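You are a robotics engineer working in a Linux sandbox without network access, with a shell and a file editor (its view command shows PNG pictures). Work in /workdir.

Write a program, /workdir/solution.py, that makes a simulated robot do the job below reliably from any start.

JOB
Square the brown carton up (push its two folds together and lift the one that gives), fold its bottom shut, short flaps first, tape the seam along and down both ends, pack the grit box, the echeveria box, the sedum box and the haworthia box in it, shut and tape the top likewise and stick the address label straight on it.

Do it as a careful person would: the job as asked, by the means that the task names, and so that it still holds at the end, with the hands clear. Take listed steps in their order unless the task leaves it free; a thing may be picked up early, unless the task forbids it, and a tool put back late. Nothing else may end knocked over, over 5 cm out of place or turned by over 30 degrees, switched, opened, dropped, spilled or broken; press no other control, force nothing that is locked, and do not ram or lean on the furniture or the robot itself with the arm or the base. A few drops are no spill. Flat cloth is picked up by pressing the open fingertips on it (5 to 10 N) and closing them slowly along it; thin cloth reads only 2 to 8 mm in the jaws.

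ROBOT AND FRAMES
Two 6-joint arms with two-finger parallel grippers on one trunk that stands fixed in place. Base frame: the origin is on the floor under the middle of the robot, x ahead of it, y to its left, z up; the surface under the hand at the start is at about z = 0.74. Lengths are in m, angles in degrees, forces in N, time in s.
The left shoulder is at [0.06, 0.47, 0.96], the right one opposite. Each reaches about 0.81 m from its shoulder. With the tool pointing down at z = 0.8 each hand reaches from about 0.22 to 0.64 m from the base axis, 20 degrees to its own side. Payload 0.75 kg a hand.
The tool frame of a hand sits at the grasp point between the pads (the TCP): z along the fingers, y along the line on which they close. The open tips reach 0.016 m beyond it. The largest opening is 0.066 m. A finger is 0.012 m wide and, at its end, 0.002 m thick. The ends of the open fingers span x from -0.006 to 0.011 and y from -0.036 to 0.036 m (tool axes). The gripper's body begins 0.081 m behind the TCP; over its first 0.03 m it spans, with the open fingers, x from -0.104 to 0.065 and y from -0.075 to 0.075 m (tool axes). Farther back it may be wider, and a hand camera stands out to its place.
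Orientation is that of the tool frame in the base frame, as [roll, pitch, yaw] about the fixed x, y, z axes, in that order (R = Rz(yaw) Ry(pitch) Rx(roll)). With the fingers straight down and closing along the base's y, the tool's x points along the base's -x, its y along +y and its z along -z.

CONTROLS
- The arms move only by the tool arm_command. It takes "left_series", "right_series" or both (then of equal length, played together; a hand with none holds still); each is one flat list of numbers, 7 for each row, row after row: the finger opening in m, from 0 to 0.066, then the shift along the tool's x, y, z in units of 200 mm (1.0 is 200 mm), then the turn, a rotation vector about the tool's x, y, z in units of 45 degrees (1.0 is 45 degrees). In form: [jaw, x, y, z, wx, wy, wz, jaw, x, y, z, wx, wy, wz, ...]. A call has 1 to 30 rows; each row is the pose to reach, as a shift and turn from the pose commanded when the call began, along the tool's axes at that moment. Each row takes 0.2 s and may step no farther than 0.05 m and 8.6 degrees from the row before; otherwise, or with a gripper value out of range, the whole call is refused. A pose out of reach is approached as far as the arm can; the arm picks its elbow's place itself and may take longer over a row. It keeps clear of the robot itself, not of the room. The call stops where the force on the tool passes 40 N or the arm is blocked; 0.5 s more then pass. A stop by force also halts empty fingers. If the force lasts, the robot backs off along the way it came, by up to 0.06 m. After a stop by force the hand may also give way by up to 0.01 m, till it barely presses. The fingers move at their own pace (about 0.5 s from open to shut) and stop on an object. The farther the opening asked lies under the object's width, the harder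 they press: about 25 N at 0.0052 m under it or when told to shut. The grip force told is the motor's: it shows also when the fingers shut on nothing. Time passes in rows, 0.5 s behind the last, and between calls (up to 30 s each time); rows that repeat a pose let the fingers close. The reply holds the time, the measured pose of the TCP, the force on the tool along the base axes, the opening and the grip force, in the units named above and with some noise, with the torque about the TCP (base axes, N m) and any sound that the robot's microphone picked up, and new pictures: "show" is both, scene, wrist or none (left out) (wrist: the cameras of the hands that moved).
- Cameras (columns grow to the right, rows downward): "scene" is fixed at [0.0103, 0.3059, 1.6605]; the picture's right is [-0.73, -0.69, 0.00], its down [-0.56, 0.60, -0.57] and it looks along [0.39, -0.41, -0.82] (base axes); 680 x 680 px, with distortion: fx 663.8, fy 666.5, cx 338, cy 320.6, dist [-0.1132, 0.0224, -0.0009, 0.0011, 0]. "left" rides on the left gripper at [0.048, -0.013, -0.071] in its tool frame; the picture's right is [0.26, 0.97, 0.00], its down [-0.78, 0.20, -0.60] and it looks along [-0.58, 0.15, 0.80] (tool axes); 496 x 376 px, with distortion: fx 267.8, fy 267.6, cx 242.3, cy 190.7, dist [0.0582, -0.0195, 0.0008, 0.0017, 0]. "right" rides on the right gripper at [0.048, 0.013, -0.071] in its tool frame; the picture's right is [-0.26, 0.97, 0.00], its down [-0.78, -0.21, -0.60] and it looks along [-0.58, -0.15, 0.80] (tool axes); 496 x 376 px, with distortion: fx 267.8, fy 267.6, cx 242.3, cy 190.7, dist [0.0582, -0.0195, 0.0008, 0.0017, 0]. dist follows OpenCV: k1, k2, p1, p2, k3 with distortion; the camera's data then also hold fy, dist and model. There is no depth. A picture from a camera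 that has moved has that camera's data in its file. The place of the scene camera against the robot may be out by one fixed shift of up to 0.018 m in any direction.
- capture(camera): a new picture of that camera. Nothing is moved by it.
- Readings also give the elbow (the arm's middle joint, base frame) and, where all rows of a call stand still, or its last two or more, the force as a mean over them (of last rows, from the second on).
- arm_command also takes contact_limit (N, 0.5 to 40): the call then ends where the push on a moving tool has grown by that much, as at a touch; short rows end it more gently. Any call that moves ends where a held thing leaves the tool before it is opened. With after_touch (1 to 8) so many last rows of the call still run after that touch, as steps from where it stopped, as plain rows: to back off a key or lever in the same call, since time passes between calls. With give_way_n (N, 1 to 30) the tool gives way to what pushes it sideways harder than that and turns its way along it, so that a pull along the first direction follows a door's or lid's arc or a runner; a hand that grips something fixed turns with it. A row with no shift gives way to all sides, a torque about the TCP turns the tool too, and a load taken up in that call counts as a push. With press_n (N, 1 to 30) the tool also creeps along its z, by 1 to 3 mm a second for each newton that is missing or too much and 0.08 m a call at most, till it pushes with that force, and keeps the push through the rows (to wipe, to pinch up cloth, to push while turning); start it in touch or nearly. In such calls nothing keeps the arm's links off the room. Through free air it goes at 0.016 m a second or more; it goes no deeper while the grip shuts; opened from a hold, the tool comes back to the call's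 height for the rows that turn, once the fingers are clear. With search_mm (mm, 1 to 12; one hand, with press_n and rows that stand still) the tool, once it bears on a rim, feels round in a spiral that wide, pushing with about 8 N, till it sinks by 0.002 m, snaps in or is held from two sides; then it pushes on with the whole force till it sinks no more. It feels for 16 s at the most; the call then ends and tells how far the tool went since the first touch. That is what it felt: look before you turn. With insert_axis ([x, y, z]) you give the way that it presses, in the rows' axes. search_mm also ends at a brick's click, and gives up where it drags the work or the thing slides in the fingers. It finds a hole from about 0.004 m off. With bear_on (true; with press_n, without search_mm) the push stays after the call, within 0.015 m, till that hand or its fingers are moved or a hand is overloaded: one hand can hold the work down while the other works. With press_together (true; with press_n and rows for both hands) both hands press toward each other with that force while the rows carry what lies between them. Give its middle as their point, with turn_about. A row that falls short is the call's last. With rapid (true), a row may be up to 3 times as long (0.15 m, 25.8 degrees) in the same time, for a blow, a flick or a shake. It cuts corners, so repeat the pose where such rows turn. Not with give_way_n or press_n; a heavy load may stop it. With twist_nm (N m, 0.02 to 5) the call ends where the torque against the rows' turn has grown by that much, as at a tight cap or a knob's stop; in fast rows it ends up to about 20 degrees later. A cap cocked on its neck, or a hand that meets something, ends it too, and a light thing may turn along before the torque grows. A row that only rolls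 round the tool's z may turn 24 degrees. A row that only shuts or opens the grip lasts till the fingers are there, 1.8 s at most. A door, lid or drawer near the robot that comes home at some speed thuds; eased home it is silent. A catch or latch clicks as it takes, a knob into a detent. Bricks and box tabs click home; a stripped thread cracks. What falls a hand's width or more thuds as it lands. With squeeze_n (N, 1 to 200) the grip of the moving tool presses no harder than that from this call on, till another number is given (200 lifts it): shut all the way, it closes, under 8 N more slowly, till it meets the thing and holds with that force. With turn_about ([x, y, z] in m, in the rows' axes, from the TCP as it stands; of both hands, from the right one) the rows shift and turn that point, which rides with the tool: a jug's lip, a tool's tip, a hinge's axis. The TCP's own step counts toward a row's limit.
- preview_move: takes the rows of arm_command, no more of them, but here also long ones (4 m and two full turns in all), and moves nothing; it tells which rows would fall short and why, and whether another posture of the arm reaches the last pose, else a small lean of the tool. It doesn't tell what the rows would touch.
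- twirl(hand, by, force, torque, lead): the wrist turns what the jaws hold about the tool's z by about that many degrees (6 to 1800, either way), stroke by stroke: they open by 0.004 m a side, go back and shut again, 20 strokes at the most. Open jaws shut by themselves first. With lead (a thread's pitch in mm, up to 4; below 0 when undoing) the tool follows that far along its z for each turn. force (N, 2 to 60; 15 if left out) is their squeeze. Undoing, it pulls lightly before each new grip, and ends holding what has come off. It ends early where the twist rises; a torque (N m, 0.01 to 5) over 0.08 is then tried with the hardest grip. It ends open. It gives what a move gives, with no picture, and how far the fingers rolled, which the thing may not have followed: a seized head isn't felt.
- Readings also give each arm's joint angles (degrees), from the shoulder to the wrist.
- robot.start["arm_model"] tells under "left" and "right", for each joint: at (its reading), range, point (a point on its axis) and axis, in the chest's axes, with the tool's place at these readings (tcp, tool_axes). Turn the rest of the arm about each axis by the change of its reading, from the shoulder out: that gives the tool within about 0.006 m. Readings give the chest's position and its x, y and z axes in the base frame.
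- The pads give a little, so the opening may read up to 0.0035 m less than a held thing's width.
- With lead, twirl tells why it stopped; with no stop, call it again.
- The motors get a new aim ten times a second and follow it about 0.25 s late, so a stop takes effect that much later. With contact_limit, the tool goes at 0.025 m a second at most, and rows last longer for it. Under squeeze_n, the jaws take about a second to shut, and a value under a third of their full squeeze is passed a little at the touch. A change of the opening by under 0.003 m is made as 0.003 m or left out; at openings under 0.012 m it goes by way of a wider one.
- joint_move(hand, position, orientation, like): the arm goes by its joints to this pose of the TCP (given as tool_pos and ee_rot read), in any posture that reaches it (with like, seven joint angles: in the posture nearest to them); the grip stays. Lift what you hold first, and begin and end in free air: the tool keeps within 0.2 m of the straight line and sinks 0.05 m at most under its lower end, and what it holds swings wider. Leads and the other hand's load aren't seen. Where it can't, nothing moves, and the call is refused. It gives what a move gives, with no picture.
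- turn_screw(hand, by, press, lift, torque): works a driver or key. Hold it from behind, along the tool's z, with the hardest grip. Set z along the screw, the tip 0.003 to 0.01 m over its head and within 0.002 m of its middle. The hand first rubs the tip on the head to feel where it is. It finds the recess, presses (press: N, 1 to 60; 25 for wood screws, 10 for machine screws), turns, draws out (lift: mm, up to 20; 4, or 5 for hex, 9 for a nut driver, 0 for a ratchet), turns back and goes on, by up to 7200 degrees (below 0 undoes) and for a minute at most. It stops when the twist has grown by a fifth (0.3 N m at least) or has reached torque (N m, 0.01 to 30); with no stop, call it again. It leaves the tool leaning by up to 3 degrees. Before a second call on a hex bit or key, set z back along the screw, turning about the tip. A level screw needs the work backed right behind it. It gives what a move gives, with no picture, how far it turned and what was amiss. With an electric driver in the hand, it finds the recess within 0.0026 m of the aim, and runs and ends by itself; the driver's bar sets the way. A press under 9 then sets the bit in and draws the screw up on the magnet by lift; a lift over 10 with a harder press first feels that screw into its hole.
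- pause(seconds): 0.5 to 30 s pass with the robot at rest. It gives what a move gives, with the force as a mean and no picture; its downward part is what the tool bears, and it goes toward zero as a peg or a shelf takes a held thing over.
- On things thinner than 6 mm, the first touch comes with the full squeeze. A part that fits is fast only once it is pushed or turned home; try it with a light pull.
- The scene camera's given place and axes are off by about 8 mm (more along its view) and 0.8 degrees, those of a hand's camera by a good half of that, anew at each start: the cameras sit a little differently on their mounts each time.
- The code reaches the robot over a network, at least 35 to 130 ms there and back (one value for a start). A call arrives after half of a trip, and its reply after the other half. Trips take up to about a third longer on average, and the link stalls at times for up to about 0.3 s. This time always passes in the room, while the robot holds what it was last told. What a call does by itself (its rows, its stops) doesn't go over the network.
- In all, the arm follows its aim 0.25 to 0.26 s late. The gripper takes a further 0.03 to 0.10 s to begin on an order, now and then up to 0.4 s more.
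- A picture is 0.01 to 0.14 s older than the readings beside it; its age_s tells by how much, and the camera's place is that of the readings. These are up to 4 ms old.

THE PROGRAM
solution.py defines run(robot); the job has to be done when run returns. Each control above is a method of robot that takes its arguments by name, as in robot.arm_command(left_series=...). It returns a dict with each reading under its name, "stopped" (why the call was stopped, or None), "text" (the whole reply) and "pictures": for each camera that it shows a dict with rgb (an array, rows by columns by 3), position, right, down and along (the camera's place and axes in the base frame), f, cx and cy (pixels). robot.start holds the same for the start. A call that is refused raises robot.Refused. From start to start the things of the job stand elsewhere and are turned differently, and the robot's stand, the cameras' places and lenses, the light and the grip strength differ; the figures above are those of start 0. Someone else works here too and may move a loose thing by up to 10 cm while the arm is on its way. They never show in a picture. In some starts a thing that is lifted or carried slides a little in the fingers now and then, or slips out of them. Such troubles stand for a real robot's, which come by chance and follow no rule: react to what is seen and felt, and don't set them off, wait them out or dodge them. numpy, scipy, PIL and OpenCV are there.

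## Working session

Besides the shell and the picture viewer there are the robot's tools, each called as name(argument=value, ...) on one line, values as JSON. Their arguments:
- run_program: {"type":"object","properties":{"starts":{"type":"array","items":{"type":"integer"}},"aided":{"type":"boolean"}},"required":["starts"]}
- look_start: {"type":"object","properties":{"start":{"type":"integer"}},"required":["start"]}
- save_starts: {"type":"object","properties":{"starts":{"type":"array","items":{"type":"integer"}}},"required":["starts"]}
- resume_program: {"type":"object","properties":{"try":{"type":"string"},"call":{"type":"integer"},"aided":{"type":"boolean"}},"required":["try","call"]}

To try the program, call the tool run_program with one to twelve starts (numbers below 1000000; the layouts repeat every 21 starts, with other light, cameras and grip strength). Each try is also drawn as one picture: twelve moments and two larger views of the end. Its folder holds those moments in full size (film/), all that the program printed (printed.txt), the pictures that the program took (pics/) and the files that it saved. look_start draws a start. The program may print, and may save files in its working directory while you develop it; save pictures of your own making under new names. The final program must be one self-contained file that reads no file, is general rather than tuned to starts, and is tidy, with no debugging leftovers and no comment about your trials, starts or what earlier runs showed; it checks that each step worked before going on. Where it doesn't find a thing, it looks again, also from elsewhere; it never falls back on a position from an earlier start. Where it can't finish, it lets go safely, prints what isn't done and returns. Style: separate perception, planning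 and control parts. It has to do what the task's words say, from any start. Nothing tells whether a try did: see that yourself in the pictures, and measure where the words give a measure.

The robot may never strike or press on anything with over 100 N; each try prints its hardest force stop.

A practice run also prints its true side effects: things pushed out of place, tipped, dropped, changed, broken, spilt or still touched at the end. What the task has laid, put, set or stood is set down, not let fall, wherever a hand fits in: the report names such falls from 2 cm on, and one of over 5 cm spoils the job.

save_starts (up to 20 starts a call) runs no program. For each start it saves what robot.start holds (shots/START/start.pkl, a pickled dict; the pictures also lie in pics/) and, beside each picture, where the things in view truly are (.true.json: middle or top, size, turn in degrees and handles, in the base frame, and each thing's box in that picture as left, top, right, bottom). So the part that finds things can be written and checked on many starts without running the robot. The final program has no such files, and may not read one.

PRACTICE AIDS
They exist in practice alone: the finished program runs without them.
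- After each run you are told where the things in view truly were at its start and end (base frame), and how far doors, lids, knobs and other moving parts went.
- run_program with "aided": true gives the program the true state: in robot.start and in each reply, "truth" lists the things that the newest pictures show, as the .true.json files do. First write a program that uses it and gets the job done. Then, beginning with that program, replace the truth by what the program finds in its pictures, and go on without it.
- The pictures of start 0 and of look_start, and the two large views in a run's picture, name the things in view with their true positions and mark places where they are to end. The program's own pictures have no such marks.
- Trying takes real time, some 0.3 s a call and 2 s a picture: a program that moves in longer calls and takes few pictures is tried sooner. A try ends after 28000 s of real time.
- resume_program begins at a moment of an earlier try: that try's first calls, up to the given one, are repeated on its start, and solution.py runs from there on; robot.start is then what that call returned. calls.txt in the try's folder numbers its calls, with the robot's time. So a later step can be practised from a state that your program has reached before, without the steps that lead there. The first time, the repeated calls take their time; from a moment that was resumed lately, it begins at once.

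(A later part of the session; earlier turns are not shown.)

```bash
cd /workdir && cat src/3a_body.py src/3c_boxes.py
```

```text
# ----------------------------------------------------------------------------
# Planning: the robot's shape, clearances and postures
# ----------------------------------------------------------------------------

def finger_points(jaw, side, depths=(0, 0.015, 0.035, 0.055, 0.075, 0.095)):
    """Points on the edges of one wedge-shaped finger, in the tool's axes."""
    return np.array([(0.0025 + sx * (0.006 + 0.305 * min(d, 0.075)),
                      side * (jaw / 2 + across), TIP - d)
                     for d in depths for sx in (-1, 1)
                     for across in (0.07 * d, 0.002 + 0.384 * min(d, 0.08))])


RAIL = grid_points((-0.035, 0.015), np.linspace(-0.072, 0.072, 7), (-0.081, -0.115))
HOUSING = np.array([(x, y, z) for x, z in ((-0.064, -0.113), (-0.083, -0.104), (-0.102, -0.095),
                                           (-0.118, -0.122), (-0.08, -0.145))
                    for y in (-0.022, 0, 0.022)])
LENS = grid_points((0.04, 0.066), (-0.024, 0.024), (-0.078, -0.1))


PLATFORM = Block(vec(-0.12, 0, 0.8), np.eye(3), vec(0.6, 1.24, 0.066))
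SHOULDER_LIFT = vec(0, 1, 0, 0, 0, 0)
SWEEP = np.radians(vec(0.55, 0.55, 0.45, 0.18, 0.22, 0.08))


@lru_cache
def gripper_points(jaw):
    return np.vstack([finger_points(jaw, -1), finger_points(jaw, 1), RAIL, HOUSING, LENS])


def body_spheres(hand, q, jaw, cargo=np.zeros((0, 3))):
    """Centres and radii of spheres that outline an arm, its gripper and what that holds."""
    tcp, R, elbow, wrist = forward(hand, q)
    hard = np.vstack([gripper_points(round(jaw, 3)), cargo])
    links = np.vstack([np.linspace(tcp - 0.135 * R[:, 2], wrist, 3),
                       np.linspace(wrist, elbow, 8)[1:],
                       np.linspace(elbow, SHOULDER[hand], 6)[1:-1]])
    return (np.vstack([tcp + hard @ R.T, links]),
            np.r_[np.zeros(len(hard)), np.full(len(links), 0.04)])


class Room:
    """What one arm has to keep clear of: blocks, the table and the spheres of the other arm."""

    def __init__(self, blocks, spheres=None):
        blocks = [PLATFORM, *blocks]
        self.centres = np.array([block.centre for block in blocks])[:, None]
        self.axes = np.array([block.R for block in blocks])
        self.halves = np.array([block.size for block in blocks])[:, None] / 2
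        self.spheres = spheres

    def gap(self, points, radii, table=True):
        d = np.abs((points - self.centres) @ self.axes) - self.halves
        gaps = (np.linalg.norm(np.maximum(d, 0), axis=-1) + np.minimum(d.max(-1), 0)).min(0)
        if table:
            gaps = np.minimum(gaps, points[:, 2] - TABLE)
        if self.spheres is not None:
            gaps = np.minimum(gaps, (cdist(points, self.spheres[0]) - self.spheres[1]).min(1) - 0.015)
        return float((gaps - radii).min())


def follow(hand, goals, first):
    """Joint angles along the goals, from those of the first; None if the arm cannot follow."""
    path = [first]
    for goal in goals[1:]:
        if path[-1] is None:
            return None
        path.append(inverse_near(hand, goal.p, goal.R, path[-1]))
    return None if path[-1] is None else np.array(path)


def ease(path):
    """How comfortable a joint path is: degrees left to the limits and to the straight wrist."""
    if path is None:
        return -math.inf
    return min(min(joint_margin(q) for q in path) - 5, np.abs(path[:, 4]).min() - 6)


def best_posture(hand, goals):
    """The first joint angles of the easier way to follow the goals, and its ease."""
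    paths = [follow(hand, densified(goals), inverse(hand, goals[0].p, goals[0].R, flipped))
             for flipped in (False, True)]
    path = max(paths, key=lambda path: min(ease(path), 20))
    return (None if path is None else path[0]), ease(path)


def merit(hand, way, room, spaced=False):
    """How well the arm follows the goals clear of the room: 1 at best, under 0 if it cannot.
    Goals that are `spaced` closely enough are checked without those between them."""
    best = -math.inf
    for flipped in (False, True):
        first = inverse(hand, way[0].p, way[0].R, flipped)
        if best < 1 and joint_margin(first) > 5:
            path = follow(hand, way if spaced else densified(way), first)
            if ease(path) > max(0, 10 * best):
                gap = min(room.gap(*body_spheres(hand, q, way[0].jaw)) for q in path)
                best = max(best, min(1, ease(path) / 10, (gap - 0.003) / 0.012))
    return best


def steps_between(a, b, shift, turn):
    return max(1, math.ceil(norm(b.p - a.p) / shift - 1e-6),
               math.ceil(norm(turn_of(a.R.T @ b.R)) / turn - 1e-6))


def between(a, b, count):
    """`count` evenly spaced goals from just after a up to b."""
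    turn = turn_of(a.R.T @ b.R)
    return [Goal(a.p + (b.p - a.p) * t, a.R @ turned(turn * t), b.jaw,
                 a.push + (b.push - a.push) * t, a.twist + (b.twist - a.twist) * t)
            for t in np.arange(1, count + 1) / count]


def densified(goals, shift=0.03, turn=10):
    out = [goals[0]]
    for a, b in zip(goals, goals[1:]):
        out += between(a, b, steps_between(a, b, shift, turn))
    return out


def joint_way(hand, postures, jaw):
    """Goals along straight lines between joint postures."""
    path = postures[:1]
    for a, b in zip(postures, postures[1:]):
        path += list(np.linspace(a, b, 2 + int(np.abs((b - a) * SWEEP).sum() / 0.045))[1:])
    return [Goal(*forward(hand, q)[:2], jaw) for q in path]


def find_way(start, end, gap, margin=0.025):
    """Joint angles that lead from start to end in straight legs, with `gap(q)` over the margin
    but for the ends; None if none are found. Two random trees grow toward each other."""
    ends = [(q, gap(q) - 0.002) for q in (start, end)]
    rng = np.random.default_rng(0)

    def is_free(a, b):
        for q in np.linspace(a, b, 2 + int(np.abs((b - a) * SWEEP).sum() / 0.02))[:0:-1]:
            if gap(q) < min(margin, *(g + 0.1 * np.abs((q - e) * SWEEP).sum() for e, g in ends)):
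                return False
        return True

    def grow(tree, target):
        nodes = np.array([branch[-1] for branch in tree])
        branch = tree[int(np.abs((nodes - target) * SWEEP).sum(1).argmin())]
        for q in np.linspace(branch[-1], target,
                             2 + int(np.abs((target - branch[-1]) * SWEEP).sum() / 0.12))[1:]:
            if not is_free(branch[-1], q):
                return branch, False
            branch = branch + [q]
            tree.append(branch)
        return branch, True

    if is_free(start, end):
        return [end]
    for first, last in sorted(itertools.product((0, 8, 16, 24), repeat=2), key=sum)[1:]:
        way = [start, start - first * SHOULDER_LIFT, end - last * SHOULDER_LIFT, end]
        if all(map(is_free, way, way[1:])):
            return [b for a, b in zip(way, way[1:]) if (a != b).any()]
    trees = [[[start]], [[end]]]
    for attempt in range(400):
        k = attempt % 2
        target = (start + (end - start) * rng.random() - 15 * SHOULDER_LIFT
                  + rng.normal(size=6) * vec(15, 20, 20, 20, 20, 20) * (1 + attempt / 150))
        mine, _ = grow(trees[k], np.clip(target, JOINT_LOW + 6, JOINT_HIGH - 6))
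        other, met = grow(trees[1 - k], mine[-1])
        if met:
            way, legs = (mine + other[-2::-1])[::1 - 2 * k], []
            while len(way) > 1:
                way = way[next((i for i in range(len(way) - 1, 1, -1)
                                if abs(way[i][4]) > 5 and is_free(way[0], way[i])), 1):]
                legs.append(way[0])
            return legs
    return None


def stops_between(start, end, stride):
    """Joint angles that divide a leg, clear of the straight wrist if that can be done."""
    least = 1 + int(np.abs((end - start) * SWEEP).sum() / stride)
    return max((np.linspace(start, end, 1 + count)[1:] for count in range(least, least + 3)),
               key=lambda stops: min(8, np.abs(stops[:, 4]).min()))


def hide_robot(view, q, jaw):
    """Mark the pixels of a view that the arms cover."""
    covered = np.zeros(view.free.shape, np.uint8)

    def cover(points):
        local = (points - view.p) @ view.R.T
        shown = local[:, 2] > np.maximum(0.004, 0.62 * np.hypot(local[:, 0], local[:, 1]))
        if shown.sum() > 2:
            cv2.fillConvexPoly(covered, cv2.convexHull(view.project(points[shown]).astype(int)), 1)

    ball = unit(grid_points((-1, 0.01, 1), (-1, 0.01, 1), (-1, 0.01, 1)))
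    for hand in HANDS:
        tcp, R, elbow, wrist = forward(hand, q[hand])
        parts = []
        for side in (-1, 1):
            edges = finger_points(jaw[hand], side, np.linspace(0, 0.095, 20)).reshape(-1, 4, 3)
            parts.append(np.linspace(edges[:, :, None], edges[:, None], 8).reshape(-1, 3))
        if hand != view.name:
            parts += [RAIL, HOUSING, LENS]
            for a, b, radius in ((tcp - 0.125 * R[:, 2], wrist, 0.045), (wrist, elbow, 0.045),
                                 (elbow, SHOULDER[hand], 0.055)):
                cover((np.linspace(a, b, 6)[:, None] + radius * ball).reshape(-1, 3))
        for part in parts:
            cover(tcp + part @ R.T)
    view.free &= cv2.dilate(covered, np.ones((7, 7) if view.name == "scene" else (15, 15))) == 0
# ----------------------------------------------------------------------------
# Planning: where and how the boxes are taken and put
# ----------------------------------------------------------------------------

@dataclass(frozen=True)
class Grasp:
    """The fingers across a box's width: how they are turned against its length, leaned along
    it and tilted across it, and how far they are from its middle."""
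    turn: float
    lean: float
    tilt: float = 0.0
    offset: float = 0.0

    def way(self, box):
        axes = box.R @ rz(self.turn)
        R = axes @ rx(self.tilt) @ aim(0, self.lean)
        down = tip_goal(box.centre + axes @ vec(self.offset, 0, 0.015 * sin(abs(self.tilt)) - 0.001),
                        R, OPEN)
        return [down.shifted(0.025 * UP - 0.05 * R[:, 2]), down]

    def span(self, size):
        """The opening that the box needs."""
        askew = abs(wrap(self.turn, 180))
        return (size[1] + 0.02 * sin(askew)) / cos(askew) + size[2] / 2 * sin(abs(self.tilt))

    def settled(self):
        """The grasp once the fingers have drawn the box partly square."""
        return replace(self, tilt=self.tilt / 2, turn=self.turn - wrap(self.turn, 180) / 2)

    def held(self, size):
        """The box in the tool's axes."""
        down = self.settled().way(Block(np.zeros(3), np.eye(3), size))[-1]
        return Block(-down.p @ down.R, down.R.T, size)


BOX_SQUEEZE, PACKING_LEAN = 10, -6
MOVING_GRASPS = {Grasp(flip + askew, lean, tilt, -shift * np.sign(lean)):
                 abs(lean) / 150 + abs(tilt) / 30 + abs(askew) / 35 + 12 * shift
                 for flip in (0, 180) for askew in (0, 12, -12, 24, -24) for tilt in (0, 12, -12)
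                 for lean in (0, 10, 20, 30, 40, 50, 58, -10, -20, -30) for shift in (0.018, 0)}
PACKING_GRASPS = {Grasp(flip, PACKING_LEAN + more, 0, 0.011): abs(more) / 30
                  for flip in (0, 180) for more in (0, -7, 7, -14, 14)}


def rated_grasps(hand, box, grasps, room):
    """The grasps that the hand can take, each with its merit less its cost, best first."""
    merits = {grasp: merit(hand, grasp.way(box), room, True) for grasp in grasps
              if grasp.span(box.size) < OPEN - 0.004}
    return sorted(((value - grasps[grasp], grasp) for grasp, value in merits.items() if value > 0),
                  key=lambda pair: -pair[0])


def free_spots(size, table, room, xs, ys, margin):
    """Places on the table where a box stands clear of the room."""
    spots = (Block(vec(x, y, TABLE + size[2] / 2), rz(yaw), size)
             for x, y, yaw in grid_points(xs, ys, range(0, 180, 15))
             if table.distance(vec(x, y, table.centre[2])) < -0.035)
    return [spot for spot in spots if room.gap(spot.lattice(), 0, table=False) > margin]


def handover_spots(size, table, room):
    """Places from which the right hand can pack a box, each with its merit."""
    rated = ((rated_grasps("right", spot, PACKING_GRASPS, room), spot)
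             for spot in free_spots(size, table, room, np.arange(0.29, 0.5, 0.02),
                                    np.arange(0.01, 0.14, 0.02), 0.02))
    return [(grasps[0][0], spot) for grasps, spot in rated if grasps]


def spare_spots(box, table, room):
    """Places to keep a box, rated by how near they are to it and to the left hand."""
    spots = free_spots(box.size, table, room, np.arange(0.29, 0.6, 0.03),
                       np.arange(0.02, 0.45, 0.03), 0.03)
    return [(-norm(spot.centre - box.centre) - 2 * max(0.5, norm(spot.centre - SHOULDER["left"])),
             spot) for spot in spots]


def best_transfer(box, spots, room):
    """The hand, grasp and place that best take a box to one of the rated spots; or None."""
    best, best_value = None, -math.inf
    spots = sorted(spots, key=lambda pair: -pair[0])
    for hand in HANDS:
        for value, grasp in rated_grasps(hand, box, MOVING_GRASPS, room)[:10]:
            for worth, spot in spots:
                if value + worth < best_value + 0.02:
                    break
                for place in (spot, replace(spot, R=spot.R @ rz(180))):
                    landing = merit(hand, grasp.settled().way(place), room, True)
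                    total = value + worth + landing - 1 - abs(wrap(place.yaw - box.yaw)) / 900
                    if landing > 0 and total > best_value:
                        best, best_value = (hand, grasp, place), total
    return best


def packing_way(rim, slot, held):
    """From over the carton down to one of its four places. The fingers widen toward the hand,
    so it tilts to the middle, with its camera's housing that way too."""
    end = (1, -1)[slot % 2]
    tilt, ys = (16, (0.012, 0.026, 0.036, 0.037)) if slot < 2 else (-4, (-0.02, -0.03, -0.03, -0.022))
    R = rim.R @ rx(tilt) @ aim(90 + 90 * end, PACKING_LEAN)
    floor = TABLE + CARD - (held.corners() @ R[2]).min() + R[2, 2] * TIP - rim.centre[2]
    return [tip_goal(rim.at(x * end, y, floor + rise), R, 0.0)
            for x, y, rise in zip((0.024, 0.034, 0.039, 0.039), ys, (0.188, 0.1, 0.03, 0))]
```

```bash
cd /workdir && cat src/3b_plans.py
```

```text
# ----------------------------------------------------------------------------
# Planning: the hands' ways through each step
# ----------------------------------------------------------------------------

SURVEY = {
    "left": [(50, 40, 60, -20, 110, 45), (50, 35, 65, -25, 45, 90), (50, 30, 85, -75, 25, 30),
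             (70, -5, 115, -55, 65, -45), (75, 25, 95, -70, 90, -115), (35, 25, 65, -15, 95, -95),
             (-15, -20, 150, -110, -70, -155), (50, -15, 140, 0, 20, 90),
             (55, 35, 70, 140, -45, 95)],
    "right": [(65, 35, 55, -10, 90, 0), (60, 45, 55, -60, 85, 30), (35, 45, 65, 70, 60, 50),
              (60, 40, 55, 120, -75, 50), (25, -10, 145, 145, 20, -20), (-20, 15, 95, 75, 75, 0),
              (20, 5, 105, -15, 25, 5), (65, 0, 125, -125, 20, -70), (40, 40, 55, -145, -55, 140)]}
OVERVIEWS = [("right", 0.46, -0.22, 20, 60, 0.38), ("right", 0.5, -0.48, 45, 55, 0.36),
             ("right", 0.46, -0.55, -10, 65, 0.35), ("left", 0.46, -0.1, -45, 50, 0.42),
             ("left", 0.5, 0.14, -25, 65, 0.36), ("left", 0.38, 0.28, -15, 70, 0.36)]
PARKED = {"left": vec(-5, -20, 105, 0, 85, -5), "right": vec(-5, -20, 105, 0, 85, -5)}
BACKDROP = [Block(vec(0.89, -0.18, 0.86), ry(28), vec(0.2, 0.52, 0.38)),
            Block(vec(1.05, 0, 1), np.eye(3), vec(0.2, 2, 2))]
WORK_PLACE = Block(vec(0.405, -0.155, TABLE), rz(-48), np.zeros(3))
WORK_AREA = [Block(WORK_PLACE.centre, WORK_PLACE.R, vec(0.25, 0.22, 0.2)),
             Block(vec(0.29, -0.01, TABLE), np.eye(3), vec(0.12, 0.12, 0.2))]
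GUN_PLAY = vec(0.0035, 0.019, 0)
END = {"left": -1, "right": 1}


def viewpoint(target, azimuth, dip, distance):
    """A pose that shows the target to the hand's camera, beyond the fingertips."""
    R = aim(azimuth, 44 - dip)
    return Goal(target - distance * aim(azimuth, 90 - dip)[:, 2] - R @ vec(0.048, 0, -0.071),
                R, OPEN)


def best_viewpoint(hand, target, room):
    """A pose from which the hand sees the target against the table."""
    toward = heading(target - SHOULDER[hand])
    goals = (viewpoint(target, toward + SIDE[hand] * aside, dip, distance)
             for aside in (25, 0, -25) for dip in (48, 60, 36, 72) for distance in (0.4, 0.33))
    for goal in goals:
        if merit(hand, [goal], room) >= 1:
            return goal
    raise Failure(f"the {hand} hand cannot look at {np.round(target, 2)}")


def easiest(hand, ways):
    return max(ways, key=lambda way: best_posture(hand, way)[1])


def goals_of(legs, hand):
    """A motion is a list of legs; each holds a speed and the goals of the hands that move."""
    return [goal for leg in legs for goal in leg.get(hand, [])]


def lower_wall(flat):
    """The middle of the long wall that the flat carton lies on."""
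    return Block(flat.at(-WIDTH / 2, 0, -FLAT[2] / 2), flat.R, np.zeros(3))


def squaring_lane(flat):
    """The room that the carton and the left hand take up while it is squared."""
    return Block(flat.at(-0.06, 0, 0), flat.R, vec(0.49, 0.26, 0.2))


def slide_track(flat, place):
    return [standing_at(pose, FLAT) for pose in np.linspace(pose_of(flat), pose_of(place), 4)[1:]]


def clash(blocks, others, margin):
    return any(block.distance(other.lattice(0.02)).min() < margin
               for block in blocks for other in others)


def squaring_place(flat, fixtures, boxes):
    """The flat carton's best place for squaring: in both hands' reach, clear of the fixtures,
    near to where it lies, and with few boxes to be put aside. None if there is none."""
    def cost(place):
        x, y, yaw = pose_of(lower_wall(place))
        shift = norm(place.centre - flat.centre) + abs(place.yaw - flat.yaw) / 700
        awkward = max(0, abs(x - 0.425) - 0.02) + max(0, abs(y + 0.15) - 0.04)
        awkward += max(0, abs(yaw + 80) - 12) / 500
        return (shift + 0.02 * (shift > 0) + 5 * awkward
                + 0.05 * sum(clash([squaring_lane(place)], [box], 0) for box in boxes))

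    def is_clear(place):
        base, room = lower_wall(place), Room(fixtures)
        leaning = Carton("lying", pose_of(base) - 0.075 * base.R[:, 0], 45).plates()
        return (not clash(slide_track(flat, place), fixtures, 0.004 * (place is not flat))
                and not clash(leaning + [standing_at(pose_of(base), vec(0.27, FLAT[1], 0.15))],
                              fixtures, 0.004)
                and all(merit(hand, [goal.shifted(0.016 * UP) for goal in way], room, True) > 0.5
                        for hand, way in (("left", [fold_stop(base)]),
                                          ("right", [fold_pusher(base, 0.278, 0, 0)]))))

    places = [standing_at((*(vec(x, y, 0) + rz(yaw)[:, 0] * WIDTH / 2)[:2], yaw), FLAT)
              for x, y, yaw in grid_points(np.arange(0.405, 0.47, 0.015),
                                           np.arange(-0.2, -0.07, 0.015), range(-98, -59, 6))]
    return next(filter(is_clear, sorted([flat] + places, key=cost)), None)


def sliding_legs(flat, place):
    """The open right fingertips pressing on the flat carton and drawing it to its place."""
    def way(lean, roll, across):
        def on(block, force):
            return touch_goal(block.at(0.012, across, 0.002), UP,
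                              aim(block.yaw + 90, lean, roll), force, OPEN)

        return [on(flat, 0).shifted(0.08 * UP), on(flat, 0).shifted(0.015 * UP), on(flat, 0),
                on(flat, 8), on(place, 8), on(place, 0), on(place, 0).shifted(0.08 * UP)]

    goals = max((way(*how) for how in ((0, 0, 0), (8, 0, 0), (10, 0, -0.03), (20, 0, -0.035))),
                key=lambda way: min(best_posture("right", way)[1], 15))
    return [dict(right=goals[:2], speed=0.1), dict(right=goals[2:6], speed=0.03, spin=12),
            dict(right=goals[6:], speed=0.1)]


def fold_stop(base, force=0.0, jaw=0.0037):
    """The left fingers on the table as a stop for the left fold. They stand so far apart
    that the upper one meets the fold between its two layers, where a push opens it best."""
    return tip_goal(base.at(-0.114, 0, 0.002), aim(base.yaw, 35, -90), jaw,
                    0.8 * force * base.R[:, 0] - 8 * UP)


def fold_pusher(base, x, z, force, lean=8, down=0):
    return tip_goal(base.at(x, 0, z), aim(base.yaw + 180, lean, 90), 0.0,
                    -force * base.R[:, 0] - down * UP)


def fold_lifter(base, angle, most=15):
    """The right fingers leading the right fold round its arc."""
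    force = np.interp(angle, (12, 28, 40, 55), (most, 10, 5, 3))
    lean = np.interp(angle, (78, 90), (8, -24))
    low = np.interp(angle, (6, 60, 78), (0.003, 0.004, 0.022))
    overhang = 21 - lean
    return fold_pusher(base, 0.114 + 0.147 * cos(angle) + low * sin(overhang),
                       0.002 + 0.147 * sin(angle) - low * cos(overhang), force, lean)


def pushing_legs(base, jaw):
    """Both hands coming down beside the flat carton and pushing its folds together."""
    left = replace(base, centre=base.at(-0.007, 0, 0))
    stop, beside = fold_stop(left, 0, jaw), fold_pusher(base, 0.278, 0.001, 0, down=4)
    return [dict(speed=0.08, left=[stop.shifted(rise * UP) for rise in (0.08, 0.012)],
                 right=[beside.shifted(rise * UP) for rise in (0.08, 0.012)]),
            dict(speed=0.02, left=[stop], right=[beside]),
            dict(speed=0.015, left=[fold_stop(left, force, jaw) for force in (0, 6, 11)],
                 right=[fold_pusher(left, 0.266, 0.001, 0, down=2),
                        fold_pusher(left, 0.262, 0.002, 6), fold_pusher(left, 0.261, 0.004, 11)])]


def lifting_leg(base, jaw, angles, most=15):
    lift = [fold_lifter(base, angle, most) for angle in angles]
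    return dict(speed=0.025, left=[fold_stop(base, norm(goal.push), jaw) for goal in lift], right=lift)


def overbending_way(base, start, most):
    """The right fingers leaning the opened carton far past square, since its creases spring back."""
    return [fold_lifter(base, angle) for angle in np.linspace(start, most, 7)]


def standing_ways(rim, place):
    """The ways into the lying carton's near mouth, and on to stand it with that mouth up."""
    tube = Block(rim.at(0, 0, -HEIGHT / 2), rim.R, vec(LENGTH + 0.005, WIDTH + 0.006, FLAT[1]))
    turn = wrap(place.yaw - tube.yaw)

    def pinch(tube, roll, jaw, back=0.0, tilt=0):
        return tip_goal(tube.at(0, WIDTH / 2, HEIGHT / 2 - 0.017 + back),
                        tube.R @ rx(-tilt) @ aim(0, 0, roll), jaw)

    def on_the_way(t, lift):
        moved = Block(tube.centre + (place.centre - tube.centre) * t,
                      rz(turn * t) @ tube.R @ rx(-90 * t), tube.size)
        moved.centre[2] += TABLE + lift - moved.corners()[:, 2].min()
        return moved

    def ways(roll):
        return ([pinch(tube, roll, 0.05, 0.105, 25).shifted(0.08 * UP),
                 pinch(tube, roll, 0.05, 0.105, 25), pinch(tube, roll, 0.05, 0.05, 15),
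                 pinch(tube, roll, 0.03, 0.02), pinch(tube, roll, 0.03)],
                [pinch(on_the_way(t, 0.015), roll, 0.0) for t in np.linspace(0, 1, 13)]
                + [pinch(on_the_way(1, 0), roll, 0.0)])

    enter, carry = max(map(ways, (0, 180)), key=lambda w: best_posture("right", w[0] + w[1])[1])
    down = carry[-1]
    leave = [Goal(down.p + UP * rise, turned(place.R[:, 1] * lean) @ down.R, 0.03)
             for rise, lean in ((0.02, 0), (0.105, 15))]
    return enter, carry, leave


def short_flap_way(rim, hand, most):
    """From outside a short flap, with it far into the carton, and back out."""
    end = END[hand]

    def at(angle, roll, away=0.0):
        reach = np.interp(angle, (0, 80), (0.062, 0.04))
        normal = rim.way(end * cos(angle), 0, sin(angle))
        point = rim.at(end * (0.1065 - reach * sin(angle)), 0, reach * cos(angle))
        return touch_goal(point + normal * (CARD + away), normal,
                          aim(rim.yaw + 90 + 90 * end, np.interp(angle, (45, 110), (35, 18)), roll),
                          0 if away else np.interp(angle, (0, 45), (0, 6)))

    def way(roll):
        return ([at(0, roll, 0.025).shifted(rim.way(0.04 * end, 0, 0.04)), at(0, roll, 0.025)]
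                + [at(angle, roll) for angle in np.linspace(0, most, 10)]
                + [at(75, roll, 0.01), at(60, roll, 0.02),
                   at(60, roll, 0.02).shifted(rim.way(0.06 * end, 0, 0.05))])

    return easiest(hand, map(way, (90, -90)))


def wedge_way(rim):
    """The open right fingers going down between the short flaps, to keep both under the rim."""
    def way(twist):
        down = touch_goal(rim.at(0, -0.032, -0.018), UP, aim(rim.yaw - 90 + twist, 0), 0, OPEN)
        return [down.shifted(0.115 * UP), down.shifted(0.04 * UP), down]

    return easiest("right", map(way, (-20, 20)))


def flap_pinch(rim, angle, jaw, back=0.0):
    """The left fingers round the far long flap's end, with that flap at the given angle."""
    R = rim.R @ rx(angle)
    goal = tip_goal(rim.at(0, WIDTH / 2 - CARD / 2, 0) + R @ vec(-0.088 - back, 0, 0.052),
                    R @ aim(0, 75), jaw)
    return goal if jaw else replace(goal, push=-3 * UP, twist=rim.way(min(angle / 130, 0.3), 0, 0))


def against(pinch, pusher):
    """The pinch, bracing the carton against the other hand's level push."""
    force = -pusher.push * vec(1, 1, 0)
    return replace(pinch, push=pinch.push + force,
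                   twist=pinch.twist + np.cross(pusher.tip - pinch.tip, force) * UP)


def near_flap_way(rim, start):
    """From outside the near long flap, with it down flat, and back out."""
    def at(angle, roll, away=0.0):
        reach = np.interp(angle, (-40, 0, 90), (0.055, 0.062, 0.05))
        normal = rim.way(0, -cos(angle), sin(angle))
        point = rim.at(np.interp(angle, (45, 80), (-0.035, 0.035)),
                       reach * sin(angle) - WIDTH / 2 + CARD, reach * cos(angle))
        return touch_goal(point + normal * (CARD + away), normal, aim(rim.yaw + 90, 25, roll),
                          0 if away else np.interp(angle - start, (0, 25), (0, 5)))

    outside = at(start, 90).shifted(rim.way(0, -0.04, 0))
    return ([outside.shifted(0.07 * UP), outside]
            + [at(angle, 90) for angle in np.linspace(start, 90, 2 + int((90 - start) / 12))]
            + [at(90, 90).shifted(rim.way(0.02, -0.03, 0.06))])


def seam_press_way(rim):
    """The open left fingers laying both long flaps flat, near the left end."""
    down = touch_goal(rim.at(-0.065, 0, CARD), UP, aim(rim.yaw, 45), 12, OPEN)
    return [down.shifted(rim.way(0, 0.02, 0.1)), down.shifted(rim.way(0, 0.02, 0.06)),
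            down.shifted(0.01 * UP, push=-4 * UP), down]


def steady_way(rim):
    """The left fingers bearing on the far long flap, clear of the gun's way."""
    down = touch_goal(rim.at(-0.05, 0.052, CARD), UP, aim(rim.yaw - 48, 55), 15)
    return [down.shifted(0.03 * UP), down.shifted(0.01 * UP), down]


def gun_grip(gun):
    return Goal(gun.at(*GUN_GRIP), aim(gun.yaw, 48, 180), 0.045)


def gripped_gun():
    """The gun in the tool's axes, as that grip should leave it."""
    R = aim(0, 53, 180).T
    return Block(-R @ GUN_GRIP, R, GUN)


def carrying(held, place):
    """The goal that puts a thing, given in the tool's axes, at its place."""
    R = place.R @ held.R.T
    return Goal(place.centre - R @ held.centre, R, 0.0)


def gun_lift(grip):
    """The way from a grip on the lying gun up over it.
    The grip is turned a little where the wrist could not take it."""
    def posture(turn, rise=0.0):
        q = inverse("right", grip.p + rise * UP, rz(turn) @ grip.R)
        if q is None:
            raise Failure("the tape gun is out of reach")
        return q

    turn = max((0, 3, -3, 6, -6), key=lambda turn: min(joint_margin(posture(turn)), 8,
                                                       posture(turn, 0.015)[4]))
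    low, raised = posture(turn), posture(turn, 0.015)
    return joint_way("right", [low, raised, raised - 10 * SHOULDER_LIFT], grip.jaw)


def gun_goal(held, rim, x, z, pitch, push=(0, 0)):
    """The goal that puts the held gun's roller at x and z from the rim's middle. A positive
    pitch leans the handle to the left end. Under a push the gun rocks in the fingers."""
    axes = rim.R @ ry(-pitch) @ frame(vec(0, -1, 0), vec(1, 0, 0))
    push = rim.way(push[0], 0, push[1])
    roller = held.at(*(ROLLER - GUN_PLAY * math.tanh(push @ axes[:, 1] / 2)))
    R = axes @ held.R.T
    return Goal(rim.at(x, 0, z) - R @ roller, R, 0.0, push)


def gun_way(held, rim, *stations):
    """Goals through stations of (x, z, pitch, push along x, push along z)."""
    stations = np.array([station + (0,) * (5 - len(station)) for station in stations], float)
    rows = [stations[0]]
    for a, b in zip(stations, stations[1:]):
        rows += list(np.linspace(a, b, 2 + int(abs(b[2] - a[2]) / 7))[1:])
    return [gun_goal(held, rim, *row[:3], row[3:]) for row in rows]


WALL, TOP = 0.1255, 0.0155
TAPING = {
    "bring": [(0.16, 0.05, 0), (0.19, 0.02, -8), (0.16, -0.052, -45)],
    "start": [(WALL, -0.052, -45), (WALL, -0.052, -45, -5.5)],
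    "climb": [(WALL, -0.045, -45, -5.5, 1), (WALL, 0.024, -24, -5.5, 1), (0.1, 0.03, -10),
              (0.094, 0.03, 10), (0.094, TOP, 15), (0.094, TOP, 15, 0, -6)],
    "first half": [(0.094, TOP, 15, 0, -6), (0.088, TOP, 15, -1.5, -6), (0.02, TOP, 5, -1.5, -6)],
    "second half": [(0.02, TOP, 5, -1.5, -6), (-0.095, TOP, 45, -1.5, -6), (-0.14, TOP, 55, -1.5, -5),
                    (-0.14, -0.004, 58), (-WALL, -0.004, 58), (-WALL, -0.01, 58, 6)],
    "descend": [(-WALL, -0.015, 58, 6, -1), (-WALL, -0.056, 58, 6, -1), (-WALL, -0.056, 58, 6)],
    "cut": [(-WALL, -0.056, 58, 6), (-WALL, -0.056, 42, 4), (-WALL - 0.003, -0.054, 32, 4)],
    "leave": [(-0.155, -0.04, 30), (-0.165, 0.05, 30), (-0.15, 0.11, 30), (-0.05, 0.09, 10)]}


def turning_ways(rim, place):
    """The ways of both hands to clamp the carton's end walls, turn it over and set it down.
    The open left fingers roll it and the shut right ones are its pivot. The left ones hold
    only while they are nearly square to the wall, so it is first slid to where the wrist has room."""
    start, home = rim.at(0, 0, -0.06), place.at(0, 0, 0.063)
    aside, high, low = (place.at(0.065, 0, z) for z in (start[2] - TABLE, 0.18, 0.063))

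    def clamp(centre, yaw, roll, lean, away=0.0):
        along = rz(yaw)[:, 0]
        reach, force = LENGTH / 2 + CARD + away, 0 if away else 9
        return (touch_goal(centre - reach * along, -along,
                           rz(yaw) @ ry(lean) @ rx(roll) @ aim(0, 90), force, OPEN),
                touch_goal(centre + reach * along, along, aim(yaw + 150, 55), force))

    steps = {"near": [clamp(start + 0.04 * UP, rim.yaw, -180, 45, 0.025),
                      clamp(start, rim.yaw, -180, 40, 0.008)],
             "clamp": [clamp(start, rim.yaw, -180, 40)],
             "lift": [clamp(aside, place.yaw, -180, 30), clamp(aside, place.yaw, -180, 11),
                      clamp(high, place.yaw, -180, 0)],
             "roll": [clamp(high, place.yaw, roll, 0) for roll in range(-165, 1, 15)],
             "lower": [clamp(low + rise * UP, place.yaw, 0, lean)
                       for rise, lean in ((0.06, 6), (0.012, 11))],
             "down": [clamp(low - 0.002 * UP, place.yaw, 0, 11)],
             "slide": [clamp(centre - 0.002 * UP, place.yaw, 0, 35) for centre in (low, home)],
             "leave": [clamp(home, place.yaw, 0, 35, 0.008),
                       clamp(home + 0.06 * UP, place.yaw, 0, 40, 0.025)]}
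    return {name: dict(zip(HANDS, map(list, zip(*pairs)))) for name, pairs in steps.items()}


def spreading_way(rim, hand):
    """From inside a long flap, with it outward and down, and back up."""
    side, most = -END[hand], 45 if hand == "left" else 72
    R = aim(rim.yaw + 5, 45, 30) if hand == "left" else aim(rim.yaw + 180, 20, -90)

    def at(angle, away=0.0):
        normal = rim.way(0, -side * cos(angle), sin(angle))
        reach = np.interp(angle, (0, 60), (0.062, 0.052))
        point = rim.at(0.015, side * (WIDTH / 2 + reach * sin(angle)), reach * cos(angle))
        return touch_goal(point + normal * (CARD / 2 + away), normal, R,
                          0 if away else np.interp(angle, (0, 24), (0, 6)))

    return ([at(0, 0.016).shifted(0.05 * UP), at(0, 0.016)]
            + [at(angle) for angle in np.linspace(0, most, 7)]
            + [at(0.4 * most, 0.01), at(0.4 * most, 0.01).shifted(0.06 * UP)])


LABEL_SIDE, LABEL_BITE = 0.035, 0.013


def label_ways(label, rim, roll):
    """The left hand's ways to pinch the label's free end, peel it off, and lay it on a flap."""
    R = aim(label.yaw + 90, 76, roll)

    def at_feeder(back, rise, jaw):
        return tip_goal(label.at(0, LABEL_BITE - 0.05 - back, rise), R, jaw)

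    def at_carton(back, rise, dip, jaw=0.0):
        return tip_goal(rim.at(LABEL_BITE - 0.05 - back, LABEL_SIDE, CARD + rise),
                        aim(rim.yaw, 90 - dip, roll), jaw)

    return {"enter": [at_feeder(0.05, 0.03, 0.035), at_feeder(0.03, 0.002, 0.035),
                      at_feeder(0, 0.001, 0.035)],
            "peel": [at_feeder(0.004, 0.015, 0.0), at_feeder(0.025, 0.045, 0.0),
                     at_feeder(0.07, 0.11, 0.0)],
            "bring": [at_carton(0, 0.085, 8)],
            "lay": [at_carton(-0.002, 0.035, 8), at_carton(0, 0.007, 22)],
            "leave": [at_carton(0, 0.008, 24, 0.008), at_carton(0.03, 0.012, 24, 0.008),
                      at_carton(0.07, 0.06, 24, 0.008)]}


def label_press(rim, x, jaw, force=5.0, rise=0.0):
    """The right fingertips on the label."""
    return touch_goal(rim.at(x, LABEL_SIDE, CARD + rise), UP, aim(rim.yaw + 180, 25),
                      0 if rise else force, jaw)
```

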